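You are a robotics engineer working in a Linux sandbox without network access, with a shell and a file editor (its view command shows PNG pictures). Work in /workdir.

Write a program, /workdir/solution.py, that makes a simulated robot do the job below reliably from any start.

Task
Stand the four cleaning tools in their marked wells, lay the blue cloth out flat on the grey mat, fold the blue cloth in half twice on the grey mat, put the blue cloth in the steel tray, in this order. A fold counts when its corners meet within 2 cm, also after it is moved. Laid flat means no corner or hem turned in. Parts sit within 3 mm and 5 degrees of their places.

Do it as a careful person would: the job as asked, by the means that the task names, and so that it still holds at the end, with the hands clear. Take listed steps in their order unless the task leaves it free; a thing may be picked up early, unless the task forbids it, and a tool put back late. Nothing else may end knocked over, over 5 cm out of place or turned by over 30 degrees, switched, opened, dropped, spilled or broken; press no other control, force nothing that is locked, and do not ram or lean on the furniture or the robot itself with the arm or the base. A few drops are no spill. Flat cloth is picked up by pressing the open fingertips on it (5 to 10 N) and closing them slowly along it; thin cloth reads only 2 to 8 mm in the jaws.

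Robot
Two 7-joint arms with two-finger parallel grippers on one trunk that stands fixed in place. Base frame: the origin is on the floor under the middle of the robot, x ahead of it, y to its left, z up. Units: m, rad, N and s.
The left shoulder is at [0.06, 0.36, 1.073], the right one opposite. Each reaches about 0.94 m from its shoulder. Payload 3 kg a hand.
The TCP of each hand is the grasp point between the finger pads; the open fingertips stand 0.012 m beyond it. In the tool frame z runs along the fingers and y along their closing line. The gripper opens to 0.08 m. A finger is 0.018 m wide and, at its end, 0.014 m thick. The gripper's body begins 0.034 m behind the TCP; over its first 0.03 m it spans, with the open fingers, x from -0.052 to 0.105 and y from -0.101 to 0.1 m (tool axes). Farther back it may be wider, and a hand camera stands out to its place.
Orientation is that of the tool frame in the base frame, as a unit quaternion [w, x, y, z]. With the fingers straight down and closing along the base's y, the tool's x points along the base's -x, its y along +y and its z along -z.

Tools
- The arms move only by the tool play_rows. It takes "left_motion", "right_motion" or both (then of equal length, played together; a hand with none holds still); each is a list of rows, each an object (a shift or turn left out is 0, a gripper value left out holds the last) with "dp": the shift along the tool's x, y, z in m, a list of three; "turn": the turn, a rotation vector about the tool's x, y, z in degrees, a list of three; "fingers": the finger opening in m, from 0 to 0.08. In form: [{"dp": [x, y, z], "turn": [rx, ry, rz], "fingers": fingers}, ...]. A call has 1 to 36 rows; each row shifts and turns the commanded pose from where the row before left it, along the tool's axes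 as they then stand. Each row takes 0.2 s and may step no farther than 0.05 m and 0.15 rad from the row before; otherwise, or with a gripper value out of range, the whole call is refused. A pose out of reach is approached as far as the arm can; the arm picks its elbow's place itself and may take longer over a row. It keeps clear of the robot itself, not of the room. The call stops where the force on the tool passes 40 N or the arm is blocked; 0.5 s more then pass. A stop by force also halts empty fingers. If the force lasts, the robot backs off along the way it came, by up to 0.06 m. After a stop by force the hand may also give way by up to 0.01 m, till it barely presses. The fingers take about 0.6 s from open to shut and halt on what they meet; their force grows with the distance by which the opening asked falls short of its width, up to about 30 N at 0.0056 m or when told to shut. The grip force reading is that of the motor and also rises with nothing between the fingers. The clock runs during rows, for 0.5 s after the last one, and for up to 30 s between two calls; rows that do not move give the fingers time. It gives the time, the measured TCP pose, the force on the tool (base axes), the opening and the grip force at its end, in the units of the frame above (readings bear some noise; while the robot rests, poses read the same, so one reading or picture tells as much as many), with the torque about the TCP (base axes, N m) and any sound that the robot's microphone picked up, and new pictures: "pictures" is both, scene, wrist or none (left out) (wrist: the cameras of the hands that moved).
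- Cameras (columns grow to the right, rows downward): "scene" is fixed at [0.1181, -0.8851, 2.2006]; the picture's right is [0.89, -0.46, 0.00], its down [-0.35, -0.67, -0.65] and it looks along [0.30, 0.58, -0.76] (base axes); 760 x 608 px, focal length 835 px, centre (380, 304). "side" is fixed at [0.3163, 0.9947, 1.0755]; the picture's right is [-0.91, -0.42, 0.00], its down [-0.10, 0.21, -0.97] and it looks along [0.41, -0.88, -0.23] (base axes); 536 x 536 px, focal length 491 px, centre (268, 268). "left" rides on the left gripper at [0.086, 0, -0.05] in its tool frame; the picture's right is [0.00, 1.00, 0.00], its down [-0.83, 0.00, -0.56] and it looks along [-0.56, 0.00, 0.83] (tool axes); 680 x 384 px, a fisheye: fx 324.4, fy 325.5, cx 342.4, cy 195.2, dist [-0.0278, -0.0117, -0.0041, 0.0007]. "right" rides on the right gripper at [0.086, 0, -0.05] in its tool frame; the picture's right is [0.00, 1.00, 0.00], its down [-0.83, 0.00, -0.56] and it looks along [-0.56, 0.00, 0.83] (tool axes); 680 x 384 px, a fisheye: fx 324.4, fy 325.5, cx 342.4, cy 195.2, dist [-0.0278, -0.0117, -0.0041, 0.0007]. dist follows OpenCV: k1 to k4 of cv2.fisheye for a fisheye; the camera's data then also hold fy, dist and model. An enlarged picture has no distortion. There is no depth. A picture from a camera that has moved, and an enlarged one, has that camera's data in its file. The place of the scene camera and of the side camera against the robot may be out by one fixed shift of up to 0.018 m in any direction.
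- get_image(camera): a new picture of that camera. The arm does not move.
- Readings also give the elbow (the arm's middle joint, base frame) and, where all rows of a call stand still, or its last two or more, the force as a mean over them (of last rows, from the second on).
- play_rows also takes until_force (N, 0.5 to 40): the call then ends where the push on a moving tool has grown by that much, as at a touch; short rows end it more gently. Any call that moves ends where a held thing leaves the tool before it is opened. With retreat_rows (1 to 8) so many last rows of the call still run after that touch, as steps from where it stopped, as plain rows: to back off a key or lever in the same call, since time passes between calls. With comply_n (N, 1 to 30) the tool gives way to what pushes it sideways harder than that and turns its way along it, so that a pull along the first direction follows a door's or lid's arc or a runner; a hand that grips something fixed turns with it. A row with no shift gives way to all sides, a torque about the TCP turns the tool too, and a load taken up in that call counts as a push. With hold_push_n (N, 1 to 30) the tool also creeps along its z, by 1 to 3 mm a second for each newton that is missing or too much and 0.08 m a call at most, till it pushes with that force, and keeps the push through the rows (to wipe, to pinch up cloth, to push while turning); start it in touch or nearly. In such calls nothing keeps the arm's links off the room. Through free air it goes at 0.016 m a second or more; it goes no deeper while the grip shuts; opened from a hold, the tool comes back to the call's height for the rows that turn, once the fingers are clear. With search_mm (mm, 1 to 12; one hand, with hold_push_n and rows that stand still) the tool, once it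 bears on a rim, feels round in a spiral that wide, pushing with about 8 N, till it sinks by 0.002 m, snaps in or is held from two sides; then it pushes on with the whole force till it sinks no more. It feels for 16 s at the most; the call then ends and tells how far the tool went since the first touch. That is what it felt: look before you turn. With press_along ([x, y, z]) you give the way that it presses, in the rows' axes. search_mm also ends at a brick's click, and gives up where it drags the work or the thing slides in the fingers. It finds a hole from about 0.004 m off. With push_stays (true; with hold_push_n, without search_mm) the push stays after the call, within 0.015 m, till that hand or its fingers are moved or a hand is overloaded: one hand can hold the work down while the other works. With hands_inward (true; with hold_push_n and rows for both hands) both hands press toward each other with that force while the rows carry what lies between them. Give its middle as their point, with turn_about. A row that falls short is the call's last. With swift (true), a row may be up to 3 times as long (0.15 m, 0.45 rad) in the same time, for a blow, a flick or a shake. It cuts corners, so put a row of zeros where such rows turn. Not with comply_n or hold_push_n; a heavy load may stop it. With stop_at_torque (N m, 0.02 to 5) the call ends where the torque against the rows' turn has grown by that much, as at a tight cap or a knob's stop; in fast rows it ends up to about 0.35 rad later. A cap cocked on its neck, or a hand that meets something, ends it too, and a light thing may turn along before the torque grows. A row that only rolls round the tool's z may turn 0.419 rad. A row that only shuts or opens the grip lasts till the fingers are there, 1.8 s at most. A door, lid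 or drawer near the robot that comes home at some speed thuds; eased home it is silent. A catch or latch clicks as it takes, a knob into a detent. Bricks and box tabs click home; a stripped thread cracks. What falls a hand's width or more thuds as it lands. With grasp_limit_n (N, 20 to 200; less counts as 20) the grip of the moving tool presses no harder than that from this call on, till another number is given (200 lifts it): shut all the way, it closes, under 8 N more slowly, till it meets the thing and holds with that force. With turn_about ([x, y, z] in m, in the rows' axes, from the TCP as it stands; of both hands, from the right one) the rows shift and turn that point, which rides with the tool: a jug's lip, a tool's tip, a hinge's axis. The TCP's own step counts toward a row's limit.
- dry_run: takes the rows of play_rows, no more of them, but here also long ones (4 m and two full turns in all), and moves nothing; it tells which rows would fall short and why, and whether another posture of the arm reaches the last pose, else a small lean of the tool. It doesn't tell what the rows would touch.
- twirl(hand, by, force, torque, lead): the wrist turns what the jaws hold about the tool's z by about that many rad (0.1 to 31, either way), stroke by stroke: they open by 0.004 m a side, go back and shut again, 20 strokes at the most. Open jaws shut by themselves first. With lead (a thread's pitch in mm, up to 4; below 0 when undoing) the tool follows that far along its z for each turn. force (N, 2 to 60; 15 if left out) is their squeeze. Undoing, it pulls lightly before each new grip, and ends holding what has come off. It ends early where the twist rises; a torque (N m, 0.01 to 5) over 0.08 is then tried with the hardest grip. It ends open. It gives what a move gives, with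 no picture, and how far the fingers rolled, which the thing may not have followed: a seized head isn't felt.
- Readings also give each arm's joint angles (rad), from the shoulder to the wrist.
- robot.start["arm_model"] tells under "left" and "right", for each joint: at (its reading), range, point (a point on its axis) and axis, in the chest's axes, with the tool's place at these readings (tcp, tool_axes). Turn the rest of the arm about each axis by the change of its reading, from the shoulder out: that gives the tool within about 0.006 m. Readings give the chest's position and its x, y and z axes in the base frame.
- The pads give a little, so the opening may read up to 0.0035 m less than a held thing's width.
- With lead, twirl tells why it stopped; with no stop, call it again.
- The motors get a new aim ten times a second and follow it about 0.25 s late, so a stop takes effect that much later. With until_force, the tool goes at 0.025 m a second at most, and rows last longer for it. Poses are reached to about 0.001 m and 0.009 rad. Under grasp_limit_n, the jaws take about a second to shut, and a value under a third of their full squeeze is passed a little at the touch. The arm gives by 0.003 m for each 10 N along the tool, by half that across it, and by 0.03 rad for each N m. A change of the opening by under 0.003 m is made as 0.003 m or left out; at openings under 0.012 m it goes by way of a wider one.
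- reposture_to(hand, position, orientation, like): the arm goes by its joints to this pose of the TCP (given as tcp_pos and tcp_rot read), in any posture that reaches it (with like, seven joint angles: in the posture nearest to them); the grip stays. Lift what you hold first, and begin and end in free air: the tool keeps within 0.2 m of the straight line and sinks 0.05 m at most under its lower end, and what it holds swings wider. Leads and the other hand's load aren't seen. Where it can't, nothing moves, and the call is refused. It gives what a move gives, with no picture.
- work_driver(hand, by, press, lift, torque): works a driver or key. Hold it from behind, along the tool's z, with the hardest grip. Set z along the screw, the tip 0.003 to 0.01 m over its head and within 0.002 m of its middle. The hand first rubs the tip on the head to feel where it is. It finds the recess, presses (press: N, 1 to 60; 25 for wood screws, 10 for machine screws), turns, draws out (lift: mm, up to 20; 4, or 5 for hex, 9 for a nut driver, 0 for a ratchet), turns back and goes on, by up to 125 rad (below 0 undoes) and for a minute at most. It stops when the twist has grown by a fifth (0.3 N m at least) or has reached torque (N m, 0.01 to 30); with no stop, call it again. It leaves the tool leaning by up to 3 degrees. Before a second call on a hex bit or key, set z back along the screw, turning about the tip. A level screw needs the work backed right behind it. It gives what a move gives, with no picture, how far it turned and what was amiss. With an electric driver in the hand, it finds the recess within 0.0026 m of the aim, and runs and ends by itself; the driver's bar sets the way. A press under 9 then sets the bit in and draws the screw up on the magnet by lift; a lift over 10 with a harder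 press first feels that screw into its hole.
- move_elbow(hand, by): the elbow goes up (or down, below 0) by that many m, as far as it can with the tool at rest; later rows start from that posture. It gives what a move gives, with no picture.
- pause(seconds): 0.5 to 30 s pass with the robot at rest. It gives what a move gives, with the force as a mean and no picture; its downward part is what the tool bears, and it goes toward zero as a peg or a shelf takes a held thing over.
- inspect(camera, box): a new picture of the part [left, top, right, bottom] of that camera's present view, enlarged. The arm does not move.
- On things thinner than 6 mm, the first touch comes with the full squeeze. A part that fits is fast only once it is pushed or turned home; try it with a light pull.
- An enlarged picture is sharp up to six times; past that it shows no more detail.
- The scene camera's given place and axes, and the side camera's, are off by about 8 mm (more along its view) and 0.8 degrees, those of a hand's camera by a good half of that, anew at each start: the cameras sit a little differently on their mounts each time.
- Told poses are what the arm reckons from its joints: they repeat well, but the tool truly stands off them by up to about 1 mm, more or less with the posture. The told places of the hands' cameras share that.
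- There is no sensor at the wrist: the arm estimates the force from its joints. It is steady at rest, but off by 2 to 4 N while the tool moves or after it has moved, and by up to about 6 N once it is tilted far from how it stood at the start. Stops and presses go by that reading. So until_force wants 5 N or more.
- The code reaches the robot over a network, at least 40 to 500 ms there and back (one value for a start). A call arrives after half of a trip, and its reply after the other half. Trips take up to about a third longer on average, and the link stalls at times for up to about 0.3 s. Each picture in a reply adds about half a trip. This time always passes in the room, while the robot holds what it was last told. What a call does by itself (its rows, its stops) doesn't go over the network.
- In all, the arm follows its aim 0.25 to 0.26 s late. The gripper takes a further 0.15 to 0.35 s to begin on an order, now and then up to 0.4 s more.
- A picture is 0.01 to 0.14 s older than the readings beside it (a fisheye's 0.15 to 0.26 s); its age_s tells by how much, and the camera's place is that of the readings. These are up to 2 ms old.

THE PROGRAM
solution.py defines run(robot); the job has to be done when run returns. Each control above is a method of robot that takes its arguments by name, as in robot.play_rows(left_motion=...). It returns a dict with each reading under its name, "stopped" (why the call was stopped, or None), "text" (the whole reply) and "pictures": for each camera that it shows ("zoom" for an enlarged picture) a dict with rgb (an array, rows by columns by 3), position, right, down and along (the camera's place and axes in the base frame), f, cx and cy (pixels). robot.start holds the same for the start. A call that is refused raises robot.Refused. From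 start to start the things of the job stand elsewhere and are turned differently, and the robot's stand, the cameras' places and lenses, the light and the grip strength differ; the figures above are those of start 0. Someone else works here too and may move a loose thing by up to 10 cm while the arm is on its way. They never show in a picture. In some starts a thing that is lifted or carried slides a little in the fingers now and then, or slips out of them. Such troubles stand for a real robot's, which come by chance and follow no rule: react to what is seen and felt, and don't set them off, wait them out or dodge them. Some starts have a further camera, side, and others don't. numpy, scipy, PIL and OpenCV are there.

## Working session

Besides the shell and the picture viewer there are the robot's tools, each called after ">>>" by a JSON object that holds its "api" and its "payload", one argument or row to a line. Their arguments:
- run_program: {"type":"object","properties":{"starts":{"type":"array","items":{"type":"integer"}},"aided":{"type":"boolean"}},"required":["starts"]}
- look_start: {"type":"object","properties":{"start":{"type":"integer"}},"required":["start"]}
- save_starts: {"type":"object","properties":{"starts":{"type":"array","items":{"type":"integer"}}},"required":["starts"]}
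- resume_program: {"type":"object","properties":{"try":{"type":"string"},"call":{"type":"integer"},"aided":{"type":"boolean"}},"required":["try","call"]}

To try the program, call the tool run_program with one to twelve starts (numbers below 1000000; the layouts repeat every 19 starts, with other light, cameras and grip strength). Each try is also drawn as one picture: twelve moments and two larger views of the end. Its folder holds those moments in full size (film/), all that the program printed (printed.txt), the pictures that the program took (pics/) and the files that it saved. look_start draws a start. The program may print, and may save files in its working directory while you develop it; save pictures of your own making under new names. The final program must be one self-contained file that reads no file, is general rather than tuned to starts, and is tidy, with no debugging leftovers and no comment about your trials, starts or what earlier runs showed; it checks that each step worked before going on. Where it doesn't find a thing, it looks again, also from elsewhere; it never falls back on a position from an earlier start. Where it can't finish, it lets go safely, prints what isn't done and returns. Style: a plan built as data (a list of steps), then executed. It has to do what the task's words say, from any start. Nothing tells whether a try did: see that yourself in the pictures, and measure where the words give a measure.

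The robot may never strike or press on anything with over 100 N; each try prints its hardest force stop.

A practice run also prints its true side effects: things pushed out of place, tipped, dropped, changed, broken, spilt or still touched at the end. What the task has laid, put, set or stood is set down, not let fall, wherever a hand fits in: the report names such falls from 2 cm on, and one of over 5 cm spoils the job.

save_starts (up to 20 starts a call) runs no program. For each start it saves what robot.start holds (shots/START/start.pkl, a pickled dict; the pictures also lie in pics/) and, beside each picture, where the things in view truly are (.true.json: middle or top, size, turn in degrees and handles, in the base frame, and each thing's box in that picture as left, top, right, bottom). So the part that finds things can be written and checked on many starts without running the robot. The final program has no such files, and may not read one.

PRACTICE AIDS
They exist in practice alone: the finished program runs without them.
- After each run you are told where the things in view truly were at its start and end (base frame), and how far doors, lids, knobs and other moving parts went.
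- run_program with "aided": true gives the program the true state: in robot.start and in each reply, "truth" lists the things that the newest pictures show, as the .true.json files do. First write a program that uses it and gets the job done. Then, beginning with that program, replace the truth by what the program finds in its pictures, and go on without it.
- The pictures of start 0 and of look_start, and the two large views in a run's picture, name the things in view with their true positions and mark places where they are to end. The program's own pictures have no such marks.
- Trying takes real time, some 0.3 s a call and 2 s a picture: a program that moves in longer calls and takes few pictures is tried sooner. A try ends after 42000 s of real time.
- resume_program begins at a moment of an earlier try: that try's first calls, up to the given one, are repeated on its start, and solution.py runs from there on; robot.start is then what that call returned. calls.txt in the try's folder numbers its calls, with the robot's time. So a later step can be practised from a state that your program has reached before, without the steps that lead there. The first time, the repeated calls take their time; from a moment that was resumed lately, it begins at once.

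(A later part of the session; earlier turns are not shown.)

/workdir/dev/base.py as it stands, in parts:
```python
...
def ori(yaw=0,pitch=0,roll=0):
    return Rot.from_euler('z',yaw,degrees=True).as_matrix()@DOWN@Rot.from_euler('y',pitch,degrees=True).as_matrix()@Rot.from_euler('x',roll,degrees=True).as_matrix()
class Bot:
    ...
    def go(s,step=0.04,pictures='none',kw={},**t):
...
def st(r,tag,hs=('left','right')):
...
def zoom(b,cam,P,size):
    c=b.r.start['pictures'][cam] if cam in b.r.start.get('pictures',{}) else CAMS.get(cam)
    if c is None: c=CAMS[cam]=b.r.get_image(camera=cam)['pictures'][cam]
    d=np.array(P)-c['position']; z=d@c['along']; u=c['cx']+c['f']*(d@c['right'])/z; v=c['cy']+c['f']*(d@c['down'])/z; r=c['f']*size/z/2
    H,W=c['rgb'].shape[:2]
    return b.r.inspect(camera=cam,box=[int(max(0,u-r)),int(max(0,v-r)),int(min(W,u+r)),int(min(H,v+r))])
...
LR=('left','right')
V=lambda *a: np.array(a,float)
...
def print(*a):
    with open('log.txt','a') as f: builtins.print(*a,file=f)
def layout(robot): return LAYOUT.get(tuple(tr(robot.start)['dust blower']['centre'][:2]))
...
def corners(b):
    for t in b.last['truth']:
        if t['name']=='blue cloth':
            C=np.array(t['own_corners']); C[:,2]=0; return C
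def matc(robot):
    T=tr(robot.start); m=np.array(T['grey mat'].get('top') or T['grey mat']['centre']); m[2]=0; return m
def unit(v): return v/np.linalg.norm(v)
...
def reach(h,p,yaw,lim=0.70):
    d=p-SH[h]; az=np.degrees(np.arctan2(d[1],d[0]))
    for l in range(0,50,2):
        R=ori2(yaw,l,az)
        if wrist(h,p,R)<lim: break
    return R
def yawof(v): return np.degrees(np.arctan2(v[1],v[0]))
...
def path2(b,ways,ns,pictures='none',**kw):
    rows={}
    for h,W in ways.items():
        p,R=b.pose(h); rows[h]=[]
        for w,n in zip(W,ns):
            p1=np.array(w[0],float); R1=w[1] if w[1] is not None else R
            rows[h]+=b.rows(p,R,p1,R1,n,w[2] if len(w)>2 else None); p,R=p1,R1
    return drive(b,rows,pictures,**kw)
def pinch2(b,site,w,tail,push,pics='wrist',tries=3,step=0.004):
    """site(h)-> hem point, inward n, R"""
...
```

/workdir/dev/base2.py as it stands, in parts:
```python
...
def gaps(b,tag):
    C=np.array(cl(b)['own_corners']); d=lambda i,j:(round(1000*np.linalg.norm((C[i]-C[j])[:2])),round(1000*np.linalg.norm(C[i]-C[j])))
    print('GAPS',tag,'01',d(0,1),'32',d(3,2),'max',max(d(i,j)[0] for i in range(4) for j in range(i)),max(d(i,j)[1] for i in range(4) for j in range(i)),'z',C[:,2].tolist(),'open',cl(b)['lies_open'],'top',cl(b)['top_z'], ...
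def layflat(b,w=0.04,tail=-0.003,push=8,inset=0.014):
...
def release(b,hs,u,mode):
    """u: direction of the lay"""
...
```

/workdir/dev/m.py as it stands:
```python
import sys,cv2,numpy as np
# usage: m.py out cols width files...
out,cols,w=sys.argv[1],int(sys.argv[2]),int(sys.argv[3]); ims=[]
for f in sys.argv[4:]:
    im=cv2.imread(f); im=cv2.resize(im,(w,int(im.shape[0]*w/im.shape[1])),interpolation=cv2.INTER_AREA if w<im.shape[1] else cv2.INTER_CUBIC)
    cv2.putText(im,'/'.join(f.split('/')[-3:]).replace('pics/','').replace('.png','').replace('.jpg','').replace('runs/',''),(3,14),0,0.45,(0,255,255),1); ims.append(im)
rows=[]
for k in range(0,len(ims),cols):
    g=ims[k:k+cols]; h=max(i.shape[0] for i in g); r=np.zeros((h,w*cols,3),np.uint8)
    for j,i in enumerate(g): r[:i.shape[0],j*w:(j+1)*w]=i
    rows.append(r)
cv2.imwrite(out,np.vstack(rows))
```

View /tmp/a.png

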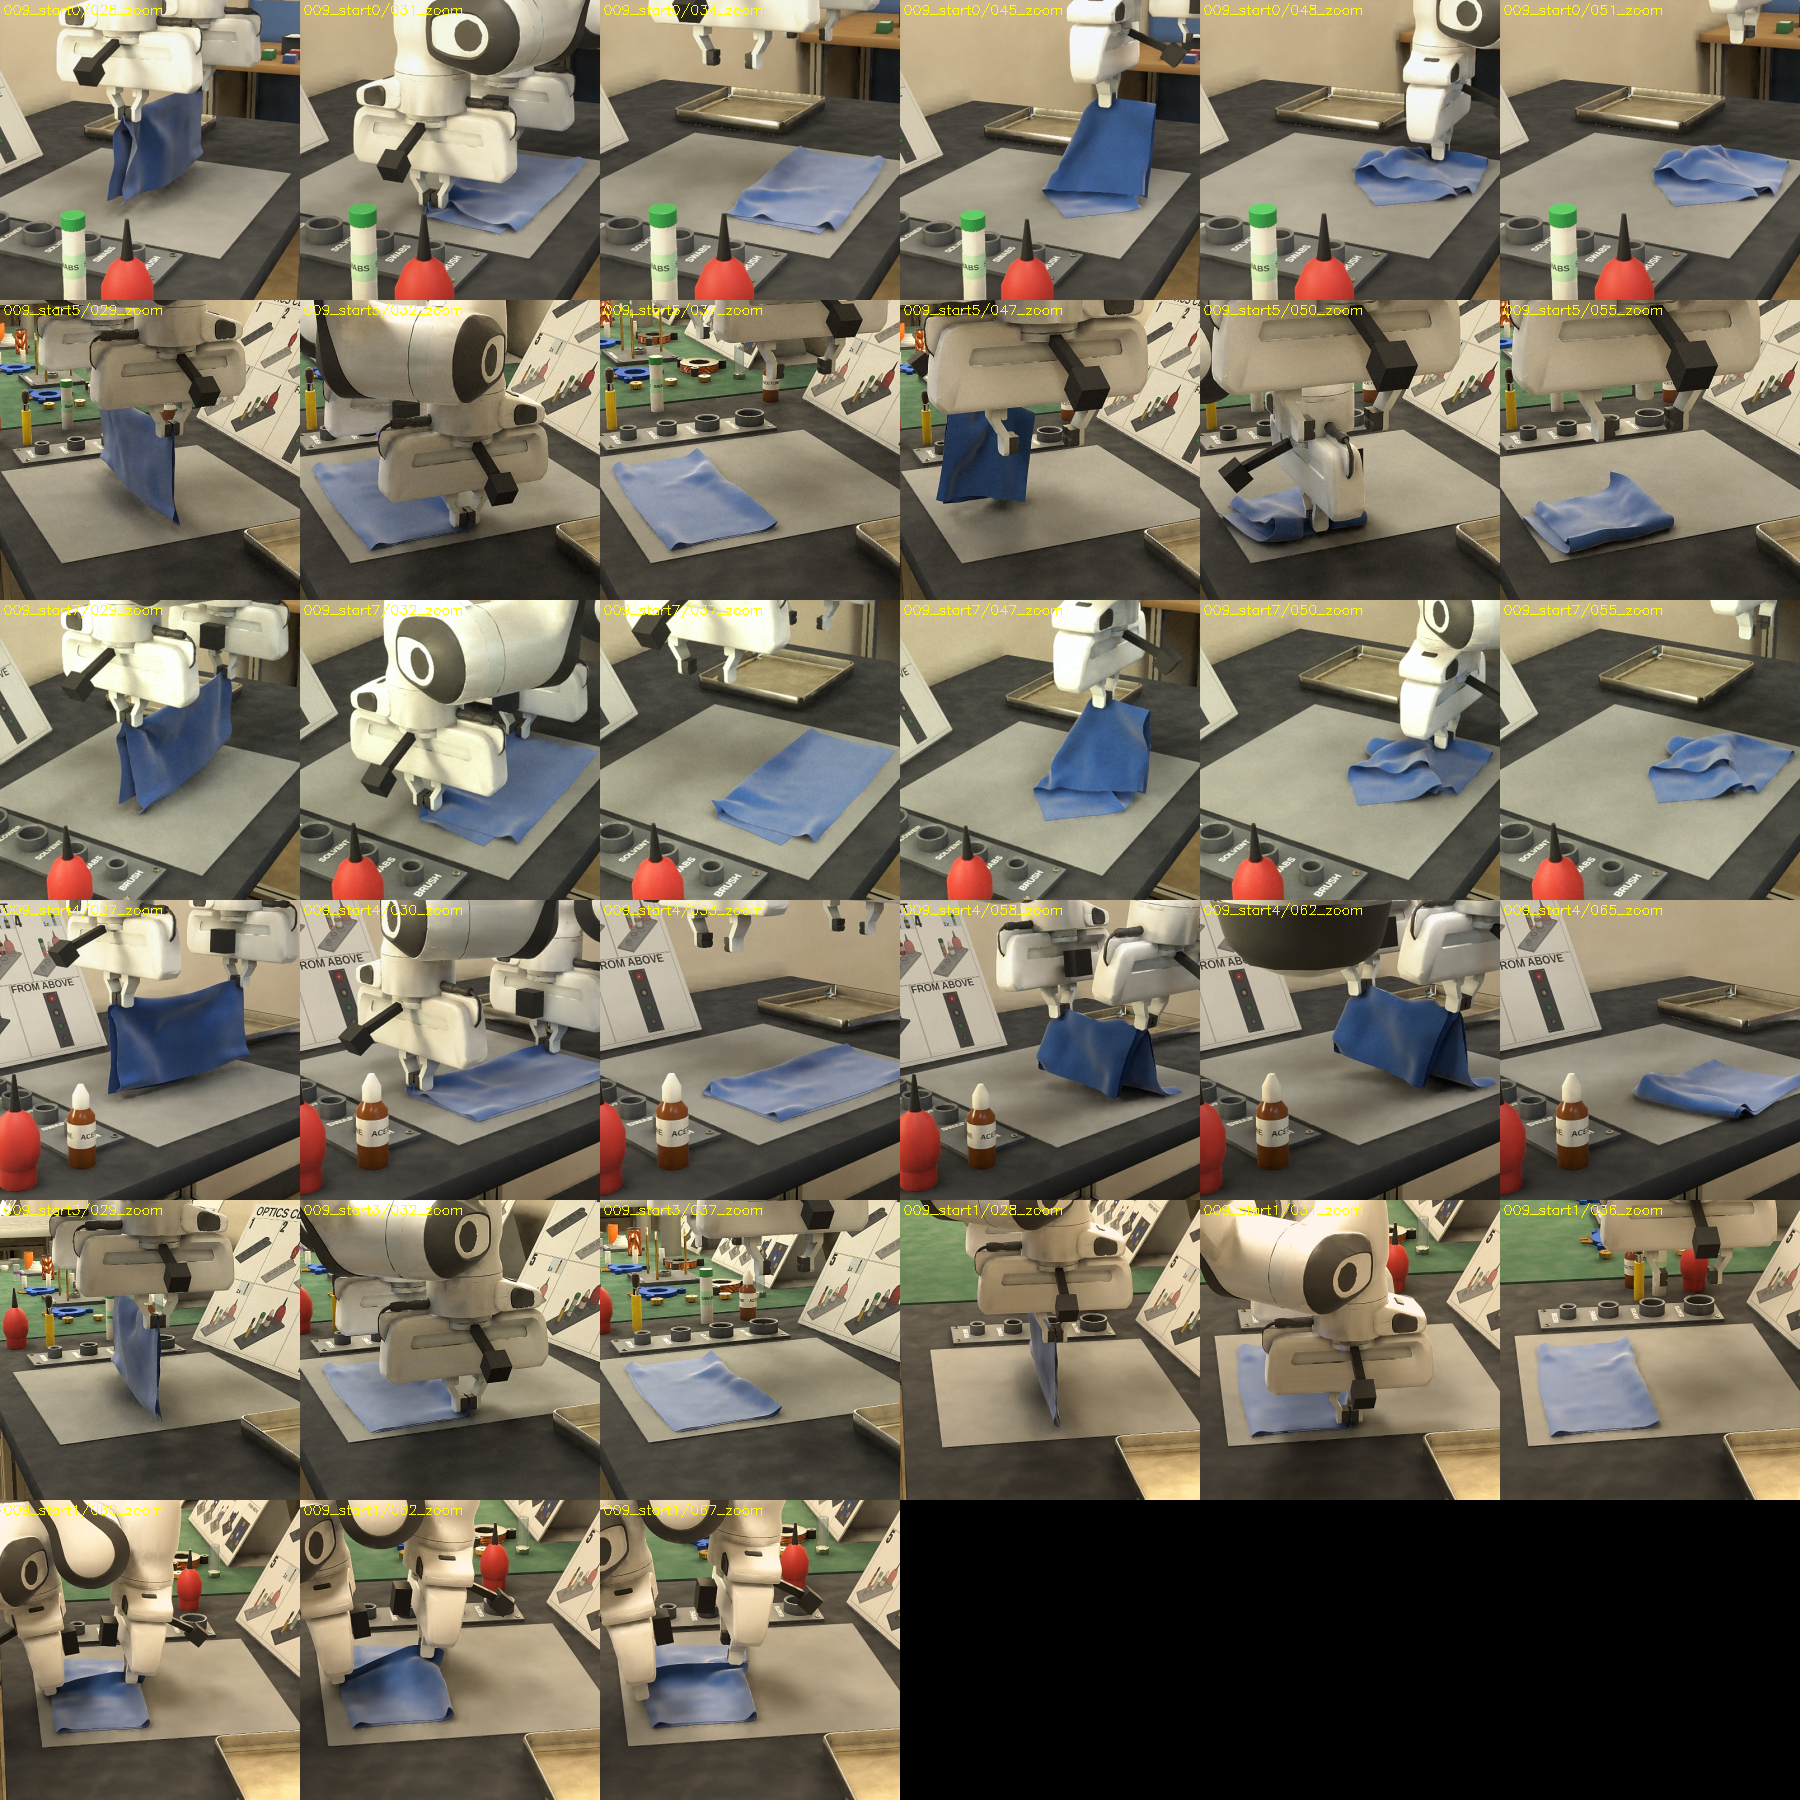

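```bash
cd /workdir; for s in 0 7 5 4 3 1; do echo == $s; grep -A1 -E "FLAT|press:|close:|hang" runs/009_start$s/log.txt | grep -v "^--" | tail -n +5 | sed -e 's/\[[0-9]*s t=[0-9.]*\]//' -e 's/F\[[^]]*\]//g' | paste - - | cut -c1-260 | head -7; done
```

```text
== 0
 FLAT: l p[0.5643, 0.2629, 0.9028]  o0.0398 g0.1 r p[0.5615, 0.0295, 0.9024]  o0.0398 g0.0	     cloth [[0.562, 0.012, 0.743], [0.823, 0.004, 0.743], [0.831, 0.279, 0.743], [0.567, 0.278, 0.743]] 0.97 0.756
 press: l p[0.6991, 0.2619, 0.7555]  o0.0402 g0.9 r p[0.693, 0.0241, 0.7557]  o0.0398 g0.0	     cloth [[0.562, 0.011, 0.743], [0.824, 0.004, 0.743], [0.831, 0.279, 0.743], [0.567, 0.278, 0.743]] 0.97 0.755
 close: l p[0.6998, 0.2621, 0.7556]  o0.002 g29.6 r p[0.6931, 0.0251, 0.7556]  o0.002 g30.2	     cloth [[0.579, 0.008, 0.743], [0.806, 0.006, 0.743], [0.812, 0.285, 0.743], [0.583, 0.284, 0.743]] 0.87 0.76
 hang: l p[0.6984, 0.2626, 0.8859]  o0.002 g30.4 r p[0.6926, 0.0225, 0.8856]  o0.002 g30.6	     cloth [[0.695, 0.008, 0.754], [0.697, 0.013, 0.752], [0.721, 0.289, 0.767], [0.699, 0.276, 0.756]] 0.13 0.886
 press: l p[0.63, 0.1487, 0.7559]  o0.0402 g0.0	     cloth [[0.571, 0.004, 0.743], [0.574, 0.015, 0.743], [0.567, 0.289, 0.743], [0.554, 0.275, 0.743]] 0.52 0.759
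 close: l p[0.6306, 0.1483, 0.7556]  o0.002 g29.8	     cloth [[0.57, 0.022, 0.743], [0.577, 0.02, 0.743], [0.572, 0.287, 0.743], [0.555, 0.262, 0.743]] 0.46 0.766
 hang2: l p[0.6277, 0.1503, 0.8918]  o0.002 g30.4 r p[0.5691, -0.1848, 0.9492]  o0.0398 g0.1	     cloth [[0.562, 0.157, 0.75], [0.633, 0.029, 0.743], [0.645, 0.257, 0.743], [0.565, 0.161, 0.756]] 0.25 0.891
== 7
 FLAT: l p[0.4624, 0.1618, 0.9032]  o0.0396 g0.0 r p[0.4619, -0.073, 0.9025]  o0.0399 g0.0	     cloth [[0.438, -0.088, 0.743], [0.703, -0.115, 0.743], [0.73, 0.161, 0.743], [0.464, 0.177, 0.744]] 0.98 0.753
 press: l p[0.5962, 0.1526, 0.7556]  o0.0336 g0.0 r p[0.5721, -0.0853, 0.7551]  o0.0342 g0.1	     cloth [[0.438, -0.088, 0.743], [0.703, -0.115, 0.743], [0.73, 0.16, 0.743], [0.465, 0.179, 0.744]] 0.98 0.753
 close: l p[0.5963, 0.1521, 0.7556]  o0.0015 g33.6 r p[0.5725, -0.0851, 0.7551]  o0.0018 g34.2	     cloth [[0.454, -0.092, 0.743], [0.689, -0.113, 0.743], [0.716, 0.165, 0.743], [0.478, 0.181, 0.743]] 0.89 0.759
 hang: l p[0.5941, 0.1543, 0.8855]  o0.0015 g34.4 r p[0.5709, -0.0867, 0.8857]  o0.0018 g33.9	     cloth [[0.571, -0.111, 0.754], [0.573, -0.096, 0.752], [0.609, 0.177, 0.761], [0.584, 0.16, 0.743]] 0.11 0.886
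 press: l p[0.5399, 0.0506, 0.7561]  o0.0396 g0.1	     cloth [[0.474, -0.093, 0.743], [0.48, -0.076, 0.743], [0.495, 0.199, 0.743], [0.464, 0.177, 0.743]] 0.52 0.761
 close: l p[0.5398, 0.05, 0.7562]  o0.0018 g22.9	     cloth [[0.472, -0.075, 0.743], [0.482, -0.07, 0.743], [0.497, 0.195, 0.743], [0.465, 0.163, 0.743]] 0.46 0.769
 hang2: l p[0.5377, 0.052, 0.8906]  o0.0018 g22.6 r p[0.4677, -0.2848, 0.9493]  o0.0399 g0.1	     cloth [[0.469, 0.045, 0.75], [0.536, -0.062, 0.744], [0.561, 0.172, 0.743], [0.472, 0.049, 0.756]] 0.27 0.889
== 5
 FLAT: l p[0.4116, 0.2129, 0.9032]  o0.0403 g0.0 r p[0.4128, -0.0238, 0.9033]  o0.0399 g0.1	     cloth [[0.413, -0.041, 0.743], [0.676, -0.043, 0.743], [0.677, 0.233, 0.743], [0.411, 0.228, 0.744]] 0.98 0.754
 press: l p[0.5446, 0.2151, 0.7552]  o0.0403 g0.0 r p[0.5448, -0.0256, 0.756]  o0.0399 g0.2	     cloth [[0.413, -0.041, 0.743], [0.676, -0.043, 0.743], [0.676, 0.233, 0.743], [0.412, 0.23, 0.744]] 0.98 0.754
 close: l p[0.5446, 0.2143, 0.7554]  o0.002 g15.3 r p[0.5454, -0.0249, 0.7559]  o0.0023 g14.0	     cloth [[0.43, -0.045, 0.743], [0.659, -0.045, 0.743], [0.665, 0.233, 0.743], [0.427, 0.233, 0.743]] 0.88 0.765
 hang: l p[0.5438, 0.2161, 0.8862]  o0.002 g14.9 r p[0.5449, -0.0262, 0.8873]  o0.002 g13.8	     cloth [[0.547, -0.042, 0.753], [0.548, -0.042, 0.754], [0.557, 0.231, 0.751], [0.539, 0.232, 0.757]] 0.1 0.887
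 press: l p[0.4818, 0.0958, 0.7556]  o0.0396 g0.0	     cloth [[0.415, -0.043, 0.743], [0.42, -0.041, 0.743], [0.419, 0.235, 0.743], [0.418, 0.233, 0.743]] 0.5 0.755
 close: l p[0.4819, 0.0957, 0.7556]  o0.0023 g15.9	     cloth [[0.405, -0.02, 0.743], [0.409, -0.019, 0.743], [0.411, 0.214, 0.743], [0.412, 0.21, 0.744]] 0.43 0.778
 hang2: l p[0.4795, 0.0967, 0.891]  o0.0023 g16.2 r p[0.419, -0.2357, 0.9486]  o0.0502 g0.0	     cloth [[0.394, 0.072, 0.77], [0.404, 0.071, 0.766], [0.402, 0.087, 0.762], [0.405, 0.11, 0.767]] 0.11 0.902
== 4
 FLAT: l p[0.5639, 0.1599, 0.902]  o0.04 g0.0 r p[0.5635, -0.0721, 0.9016]  o0.0396 g0.0	     cloth [[0.56, -0.094, 0.747], [0.824, -0.101, 0.743], [0.833, 0.175, 0.743], [0.56, 0.175, 0.743]] 0.99 0.754
 press: l p[0.6974, 0.1584, 0.7554]  o0.0341 g0.5 r p[0.6931, -0.0812, 0.7559]  o0.0337 g0.0	     cloth [[0.56, -0.094, 0.747], [0.824, -0.1, 0.743], [0.833, 0.175, 0.743], [0.561, 0.175, 0.743]] 0.99 0.754
 close: l p[0.6972, 0.1586, 0.7555]  o0.0024 g2.3 r p[0.693, -0.0809, 0.7561]  o0.0022 g20.6	     cloth [[0.572, -0.097, 0.746], [0.808, -0.1, 0.743], [0.818, 0.177, 0.743], [0.577, 0.179, 0.743]] 0.88 0.76
 hang: l p[0.6958, 0.1599, 0.8858]  o0.0024 g2.0 r p[0.6921, -0.0812, 0.8852]  o0.002 g21.6	     cloth [[0.698, -0.099, 0.751], [0.704, -0.097, 0.752], [0.714, 0.178, 0.75], [0.696, 0.176, 0.755]] 0.1 0.885
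 press: r p[0.5599, 0.0497, 0.7759]  o0.04 g0.0 l p[0.6861, 0.0847, 0.781]  o0.0405 g0.0	     ['the right wrist leant on something, up to 20 N', 'stops so far: 2']
 close: r p[0.563, 0.0532, 0.756]  o0.0 g9.1 l p[0.6888, 0.092, 0.7565]  o0.0 g16.5	     ['the right wrist leant on something, up to 15 N', 'hardest press of base, trunk or arm so far: 39 N', 'stops so far: 3']
 press: r p[0.5636, 0.0536, 0.7558]  o0.0398 g0.0 l p[0.6898, 0.0925, 0.7563]  o0.0398 g0.1	     ['the right wrist leant on something, up to 9 N', 'hardest press of base, trunk or arm so far: 39 N', 'stops so far: 6']
== 3
 FLAT: l p[0.5628, 0.2622, 0.9024]  o0.0396 g0.1 r p[0.5629, 0.0262, 0.9018]  o0.0403 g0.0	     cloth [[0.541, 0.013, 0.743], [0.806, -0.014, 0.742], [0.831, 0.26, 0.743], [0.565, 0.278, 0.743]] 0.98 0.753
 press: l p[0.6971, 0.2531, 0.7553]  o0.0396 g0.1 r p[0.676, 0.0159, 0.7555]  o0.0403 g0.1	     cloth [[0.541, 0.013, 0.743], [0.806, -0.014, 0.743], [0.831, 0.26, 0.743], [0.565, 0.279, 0.743]] 0.98 0.753
 close: l p[0.697, 0.253, 0.7553]  o0.002 g31.5 r p[0.6764, 0.0163, 0.7555]  o0.002 g28.2	     cloth [[0.561, 0.007, 0.743], [0.79, -0.014, 0.742], [0.817, 0.262, 0.743], [0.581, 0.281, 0.743]] 0.88 0.766
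 hang: l p[0.6962, 0.2527, 0.8875]  o0.002 g31.9 r p[0.6739, 0.0147, 0.8845]  o0.002 g28.0	     cloth [[0.675, -0.001, 0.751], [0.683, -0.003, 0.751], [0.713, 0.27, 0.753], [0.702, 0.269, 0.757]] 0.11 0.888
 press: r p[0.5513, 0.1475, 0.8071]  o0.0396 g0.0 l p[0.6892, 0.1834, 0.7925]  o0.0403 g0.1	     ['the right wrist leant on something, up to 22 N', 'stops so far: 2']
 close: r p[0.55, 0.1475, 0.7736]  o0.0 g28.3 l p[0.6884, 0.1871, 0.7592]  o0.0 g26.8	     ['the right wrist leant on something, up to 10 N', 'hardest press of base, trunk or arm so far: 42 N', 'stops so far: 3']
 press: r p[0.5524, 0.1477, 0.7552]  o0.0399 g0.0 l p[0.6888, 0.1865, 0.7565]  o0.0399 g0.0	     ['the right wrist leant on something, up to 15 N', 'hardest press of base, trunk or arm so far: 42 N', 'stops so far: 6']
== 1
 FLAT: l p[0.5146, 0.3112, 0.9019]  o0.0405 g0.1 r p[0.512, 0.0796, 0.9016]  o0.0398 g0.0	     cloth [[0.513, 0.06, 0.743], [0.775, 0.053, 0.743], [0.781, 0.329, 0.743], [0.514, 0.329, 0.743]] 0.98 0.753
 press: l p[0.6475, 0.3131, 0.7546]  o0.0398 g0.1 r p[0.6449, 0.0717, 0.756]  o0.04 g0.4	     cloth [[0.512, 0.059, 0.743], [0.776, 0.054, 0.743], [0.781, 0.329, 0.743], [0.515, 0.331, 0.743]] 0.98 0.753
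 close: l p[0.6474, 0.313, 0.7546]  o0.0021 g13.0 r p[0.6452, 0.0721, 0.756]  o0.0021 g16.5	     cloth [[0.53, 0.055, 0.743], [0.758, 0.052, 0.743], [0.768, 0.33, 0.743], [0.53, 0.332, 0.743]] 0.88 0.765
 hang: l p[0.6465, 0.3131, 0.886]  o0.0021 g13.1 r p[0.6435, 0.0717, 0.8839]  o0.0021 g16.0	     cloth [[0.655, 0.057, 0.751], [0.656, 0.056, 0.751], [0.661, 0.331, 0.75], [0.652, 0.332, 0.756]] 0.11 0.886
 press: r p[0.5131, 0.1987, 0.7929]  o0.0398 g0.0 l p[0.6331, 0.2219, 0.8014]  o0.0398 g0.0	     ['the right wrist leant on something, up to 16 N', 'stops so far: 2']
 close: r p[0.5122, 0.2062, 0.7637]  o0.0 g15.8 l p[0.6299, 0.2248, 0.7758]  o0.0 g15.9	     ['the right wrist leant on something, up to 18 N', 'hardest press of base, trunk or arm so far: 42 N', 'stops so far: 3']
 press: r p[0.5071, 0.2068, 0.756]  o0.0403 g0.4 l p[0.6306, 0.2126, 0.7555]  o0.04 g0.0	     ['the left forearm leant on something, up to 23 N', 'hardest press of base, trunk or arm so far: 42 N', 'stops so far: 5']
```

```bash
cd /workdir; cat dev/crop.py; for s in 0 7 5 3 1 4; do echo $s $(ls runs/009_start$s/pics | grep -E "png" | tr '\n' ' ' | sed 's/.png//g' | cut -c1-420); done
```

```text
import sys,cv2,numpy as np
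out,cols=sys.argv[1],int(sys.argv[2]); ims=[]
for f in sys.argv[3:]:
    im=cv2.imread(f)[200:384,220:460]; im=cv2.resize(im,None,fx=1.9,fy=1.9,interpolation=cv2.INTER_CUBIC); im=(255*(im/255.)**0.7).astype(np.uint8)
    cv2.putText(im,'/'.join(f.split('/')[-3:]).replace('pics/','').replace('.png',''),(3,14),0,0.45,(0,255,255),1); ims.append(im)
while len(ims)%cols: ims.append(ims[0]*0)
cv2.imwrite(out,np.vstack([np.hstack(ims[k:k+cols]) for k in range(0,len(ims),cols)]))
0 000_left 000_right 000_scene 000_side 012_left 012_right 019_left 019_right 025_left 025_right 027_left 027_right 028_zoom 029_left 029_right 031_zoom 033_left 033_right 034_zoom 042_left 044_left 045_zoom 046_left 048_zoom 050_left 051_zoom
7 000_left 000_right 000_scene 000_side 013_left 013_right 020_left 020_right 026_left 026_right 028_left 028_right 029_zoom 030_left 030_right 032_zoom 035_left 035_right 037_zoom 044_left 046_left 047_zoom 048_left 050_zoom 053_left 055_zoom
5 000_left 000_right 000_scene 000_side 014_left 014_right 021_left 021_right 026_left 026_right 028_left 028_right 029_zoom 030_left 030_right 032_zoom 035_left 035_right 037_zoom 044_left 046_left 047_zoom 048_left 050_zoom 053_left 055_zoom
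3 000_left 000_right 000_scene 000_side 014_left 014_right 021_left 021_right 026_left 026_right 028_left 028_right 029_zoom 030_left 030_right 032_zoom 035_left 035_right 037_zoom 047_left 047_right 048_left 048_right 055_left 055_right 061_right
1 000_left 000_right 000_scene 000_side 012_left 012_right 019_left 019_right 025_left 025_right 027_left 027_right 028_zoom 029_left 029_right 031_zoom 034_left 034_right 036_zoom 046_left 046_right 047_left 047_right 056_left 056_right 058_left 058_right 059_left 059_right 060_zoom 061_left 061_right 062_zoom 066_left 066_right 067_zoom
4 000_left 000_right 000_scene 000_side 012_left 012_right 019_left 019_right 024_left 024_right 026_left 026_right 027_zoom 028_left 028_right 030_zoom 032_left 032_right 033_zoom 043_left 043_right 045_left 045_right 046_left 046_right 052_left 052_right 054_left 054_right 055_left 055_right 056_left 056_right 057_left 057_right 058_zoom 059_left 059_right 061_left 061_right 062_zoom 064_left 064_right 065_zoom
```

```bash
cd /workdir; R=runs/009_start; python dev/crop.py /tmp/a.png 4 ${R}0/pics/025_left.png ${R}0/pics/027_left.png ${R}0/pics/025_right.png ${R}0/pics/027_right.png ${R}7/pics/026_left.png ${R}7/pics/028_left.png ${R}7/pics/026_right.png ${R}7/pics/028_right.png ${R}5/pics/026_left.png ${R}5/pics/028_left.png ${R}5/pics/026_right.png ${R}5/pics/028_right.png ${R}0/pics/042_left.png ${R}7/pics/044_left.png ${R}5/pics/044_left.png ${R}5/pics/046_left.png; python dev/m.py /tmp/b.png 3 600 ${R}0/pics/033_left.png ${R}7/pics/035_left.png ${R}5/pics/035_left.png ${R}0/pics/027_left.png ${R}0/pics/027_right.png ${R}5/pics/053_left.png
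```

```text
(no output)
```

View /tmp/a.png

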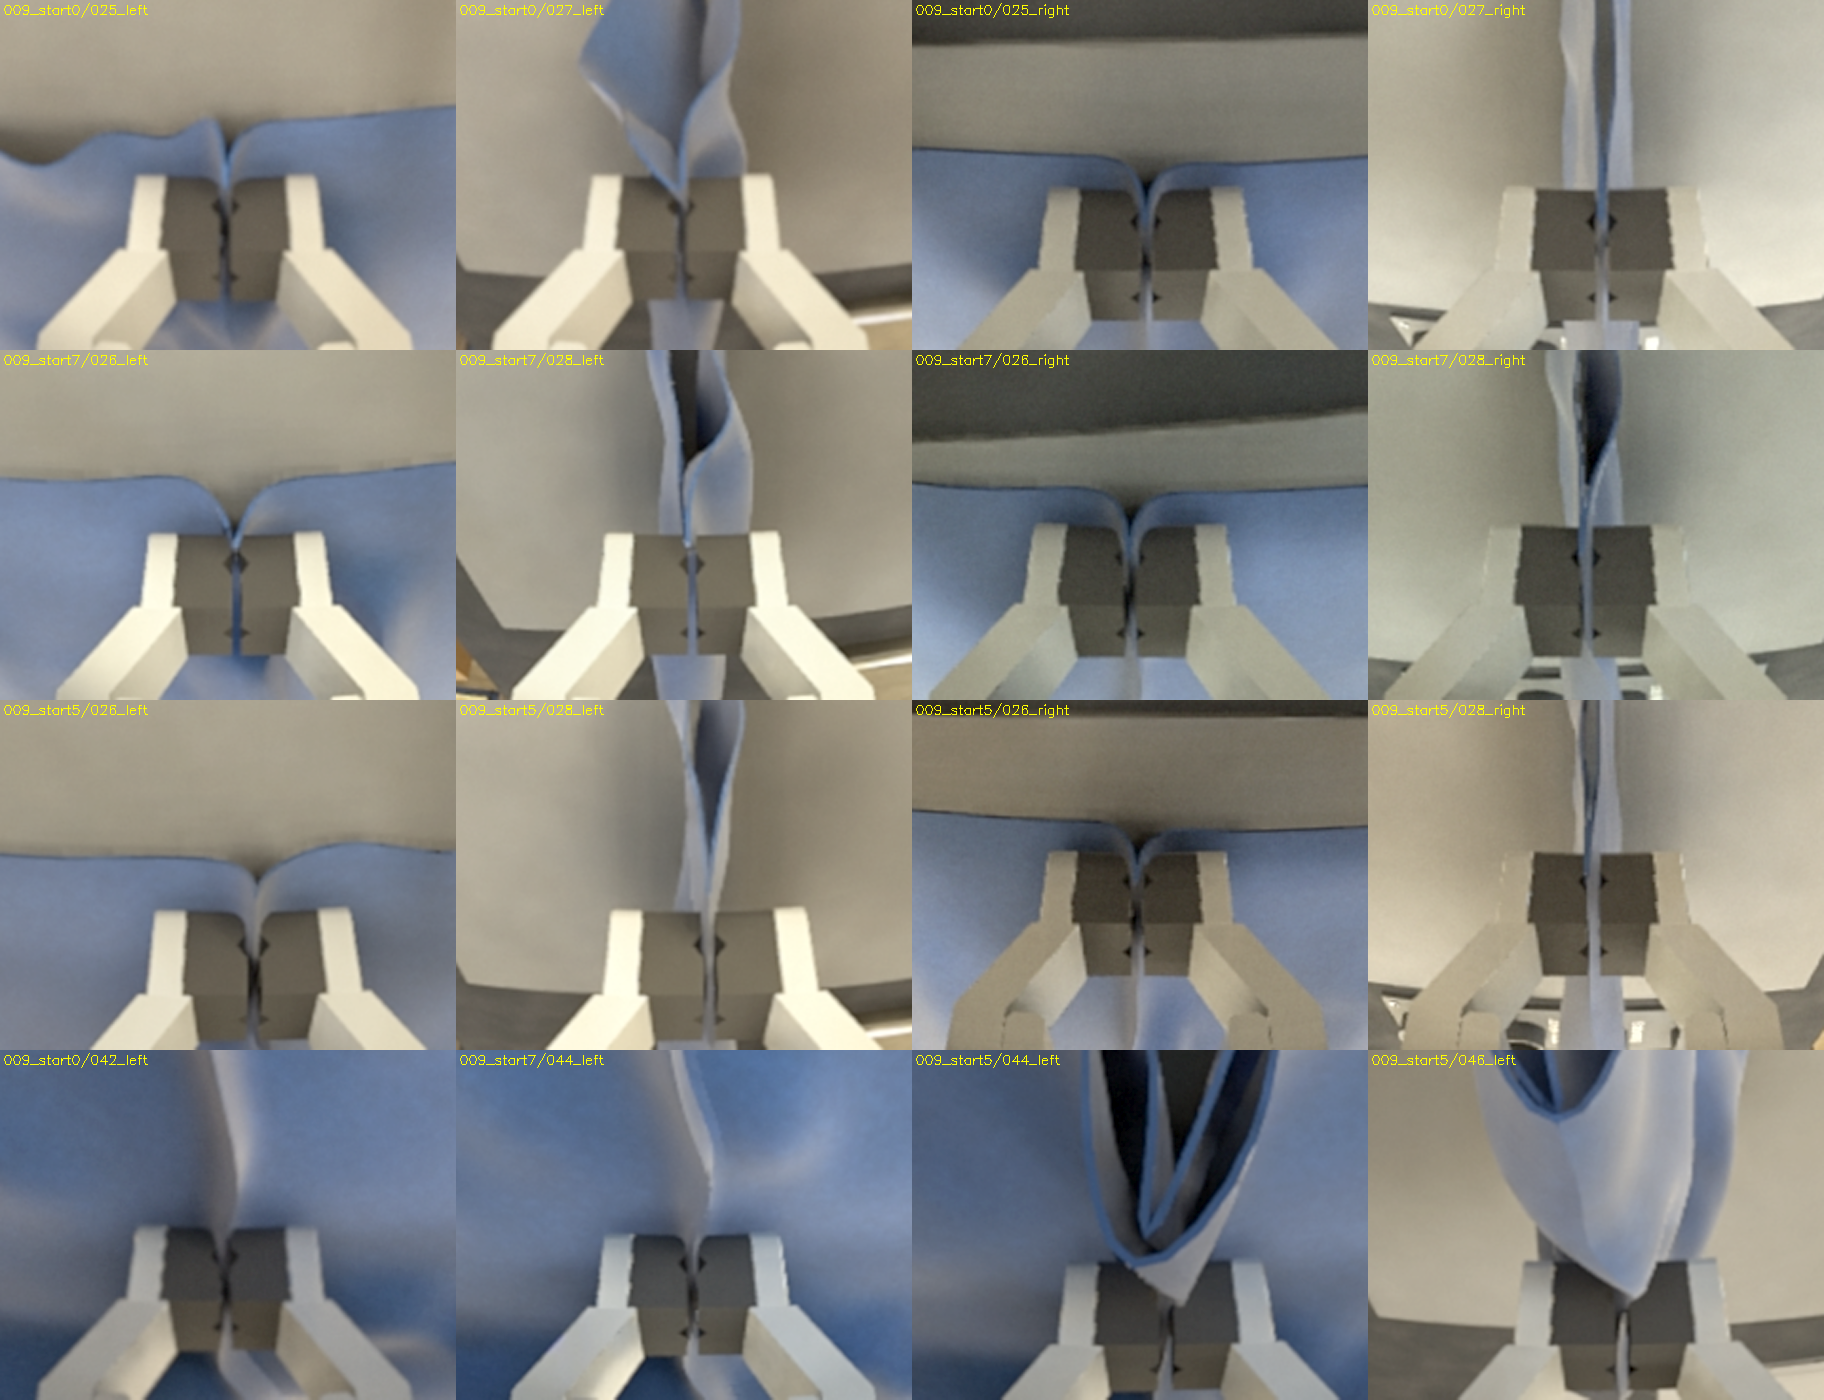

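View /tmp/b.png

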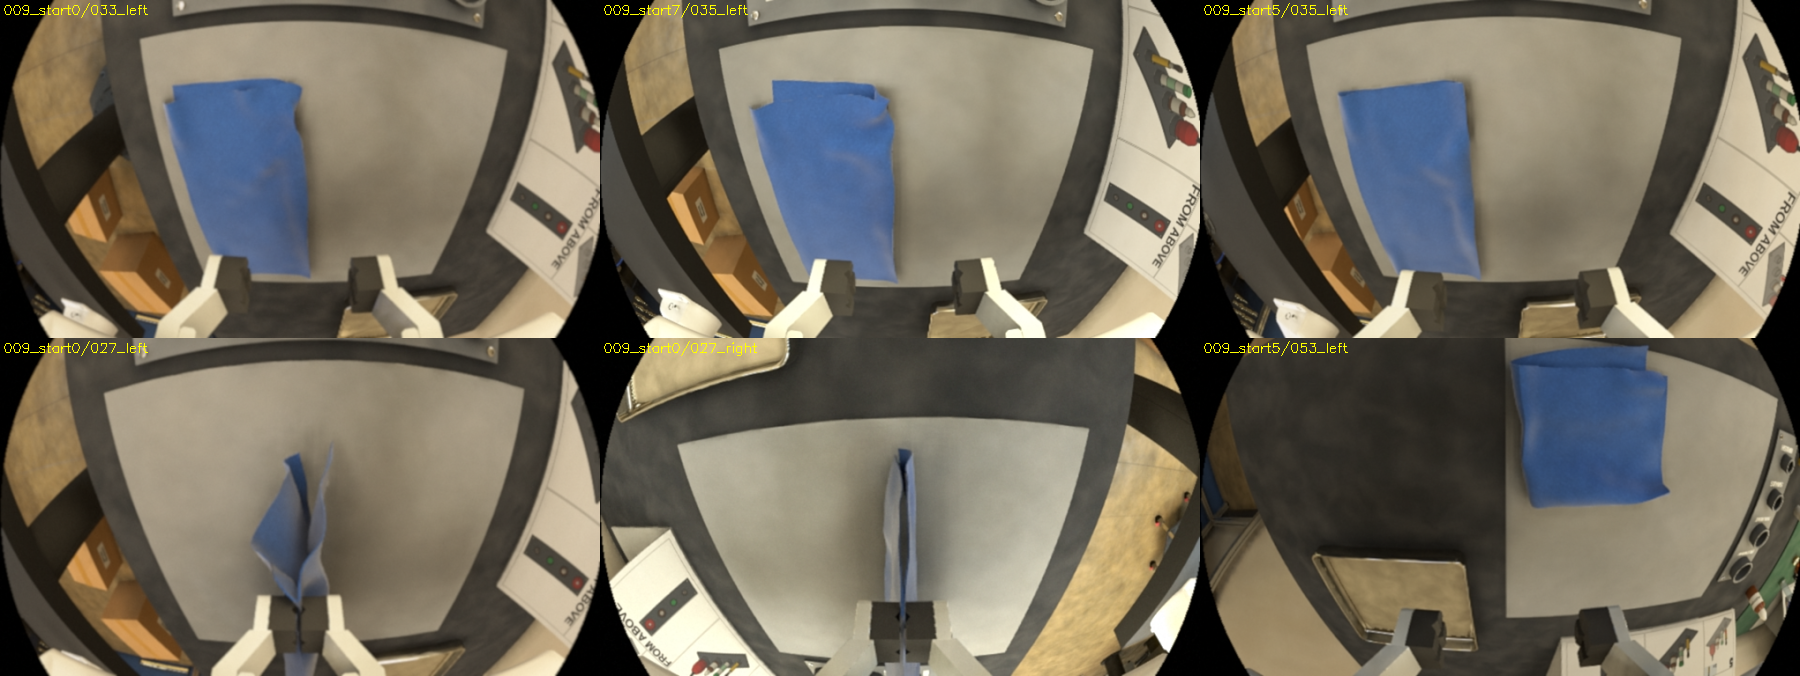

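```bash
cd /workdir; python - <<'EOF'
import pickle,glob
for s in range(19):
    d=pickle.load(open(f'shots/{s}/start.pkl','rb')); print(s,list(d['pictures']),end='; ')
EOF
cat >> dev/base2.py <<'EOF'
X=V(1,0,0);Y=V(0,1,0)
def peek(b,P,size=0.36):
    if 'side' in b.r.start.get('pictures',{}): zoom(b,'side',P,size)
def laypath(L,ramp=0.06):
    """(distance before the end, fingertip height) pairs, rows"""
    return [(L+ramp,L+0.012),(L,L-0.012),(0.03,0.028),(0.0,0.004)],[5,7,3]
EOF
cat dev/base.py dev/base2.py > solution.py; cat >> solution.py <<'EOF'
def run(robot):
    b=Bot(robot); L=layout(robot); m=matc(robot)
    #   w1, inset, dir1, w2, x2, rel2
    var={0:(.04,.016,1,.04,.069,'free'),7:(.04,.016,1,.04,.069,'push'),1:(.04,.016,-1,.04,.069,'free'),2:(.04,.02,1,.05,.069,'push'),
         3:(.04,.02,-1,.05,.069,'free'),4:(.04,.012,1,.04,.055,'push'),5:(.04,.012,-1,.04,.055,'free'),6:(.036,.016,1,.036,.069,'free'),
         8:(.036,.02,-1,.044,.069,'push'),9:(.046,.016,1,.06,.069,'free'),10:(.046,.02,-1,.04,.08,'push'),11:(.04,.028,1,.05,.055,'free')}[L]; print('var',var)
    w,inset,dr,w2,x2,rel=var
    if not layflat(b): return
    def site(h):
        if h is None: return LR
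        C=corners(b); e=unit(C[2]-C[1]); n=np.array([e[1],-e[0],0]); s=1 if h=='left' else -1
        far,near=(C[2],C[3]) if s>0 else (C[1],C[0])
        p=far-0.138*n-s*inset*e
        return p,n,reach(h,p+0.755*Z,yawof(e)-90-90*s,0.708)
    b.go(**{h:(site(h)[0]+0.82*Z,site(h)[2]) for h in LR})
    G=pinch2(b,site,w,-w/2,8)
    if not G: return
    d=np.linalg.norm(G['left'][0]-G['right'][0])/2+0.001; y=m[1]-0.02
    Lh=0.138-w/2; xe=m[0]-0.02 if dr>0 else m[0]-0.125
    W={h:[(G[h][0]+0.79*Z,None),(G[h][0]+0.89*Z,None)] for h in LR}
    st(path2(b,W,[3,6],'wrist'),'hang')
    W={h:[] for h in LR}; pts,ns=laypath(Lh,0.04)
    for back,hh in pts:
        for h,s in(('right',-1),('left',1)):
            p=V(xe-dr*back,y+s*d,0.7548+hh); W[h].append((p,reach(h,p,-90*s,0.708)))
    st(path2(b,W,[8]+ns),'laid1')
    release(b,LR,dr*X,'push'); gaps(b,'FOLD1'); peek(b,m+0.78*Z-0.08*X)
    C=corners(b); A=(C[0]+C[1])/2; B=(C[2]+C[3])/2; e=unit(B-A); n=np.array([e[1],-e[0],0]); yaw=yawof(n)
    M=(A+B)/2+dr*x2*n; h='left'
    b.go(right=(V(m[0]-0.1,m[1]-0.42,0.95),ori(90)))
    R=ori(yaw); b.go(left=(M+0.82*Z,R))
    G=pinch2(b,lambda k: [h] if k is None else (M,e,R),w2,-w2/2,8)
    if not G: return
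    st(path2(b,{h:[(M+0.79*Z,None),(M+0.9*Z,None)]},[3,6],'wrist'),'hang2',[h]); peek(b,M+0.82*Z,0.3)
    Lh=0.138-w2/2; ye=m[1]-0.11; pts,ns=laypath(Lh); x=m[0]-0.07
    st(path2(b,{h:[(V(x,ye+back,0.756+hh),ori(0)) for back,hh in pts]},[5]+ns,'wrist'),'laid2',[h])
    release(b,[h],-Y,rel); gaps(b,'FOLD2'); peek(b,V(x,ye+0.05,0.76),0.25)
    b.go(left=(V(x,ye+0.4,0.98),ori(0)))
    # to the tray
    C=corners(b); h='right'; R=ori(180 if 0 else 0); T=m+V(0.145,-0.325,0)
    P=V(x,ye-w2/2,0); w3=0.05; R=reach(h,P+0.755*Z,0,0.708)
    b.go(right=(P+0.85*Z,R),pictures='wrist')
    G=pinch2(b,lambda k: [h] if k is None else (P,Y,R),w3,-0.012,8)
    if not G: return
    P=G[h][0]
    st(path2(b,{h:[(P+0.79*Z+0.01*Y,None),(P+0.92*Z+0.09*Y,None)]},[3,6],'wrist'),'hang3',[h]); peek(b,P+0.82*Z+0.09*Y,0.3)
    x=min(T[0],0.85); ye=T[1]-0.05; Lh=0.118
    W=[]
    for back,hh in [(0.2,Lh+0.04),(0.165,Lh+0.012),(Lh,Lh-0.012),(0.03,0.028),(0,0.005)]:
        p=V(x,ye+back,0.758+hh); W.append((p,reach(h,p,0)))
    st(path2(b,{h:W},[8,2,4,7,3],'wrist'),'laid3',[h])
    release(b,[h],-Y,'free'); gaps(b,'TRAY'); peek(b,T+0.76*Z,0.3)
EOF
```

```text
0 ['scene', 'right', 'left', 'side']; 1 ['scene', 'right', 'left', 'side']; 2 ['scene', 'right', 'left', 'side']; 3 ['scene', 'right', 'left', 'side']; 4 ['scene', 'right', 'left', 'side']; 5 ['scene', 'right', 'left', 'side']; 6 ['scene', 'right', 'left', 'side']; 7 ['scene', 'right', 'left', 'side']; 8 ['scene', 'right', 'left', 'side']; 9 ['scene', 'right', 'left', 'side']; 10 ['scene', 'right', 'left', 'side']; 11 ['scene', 'right', 'left', 'side']; 12 ['scene', 'right', 'left', 'side']; 13 ['scene', 'right', 'left', 'side']; 14 ['scene', 'right', 'left', 'side']; 15 ['scene', 'right', 'left', 'side']; 16 ['scene', 'right', 'left', 'side'];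 17 ['scene', 'right', 'left', 'side']; 18 ['scene', 'right', 'left', 'side']; 
```

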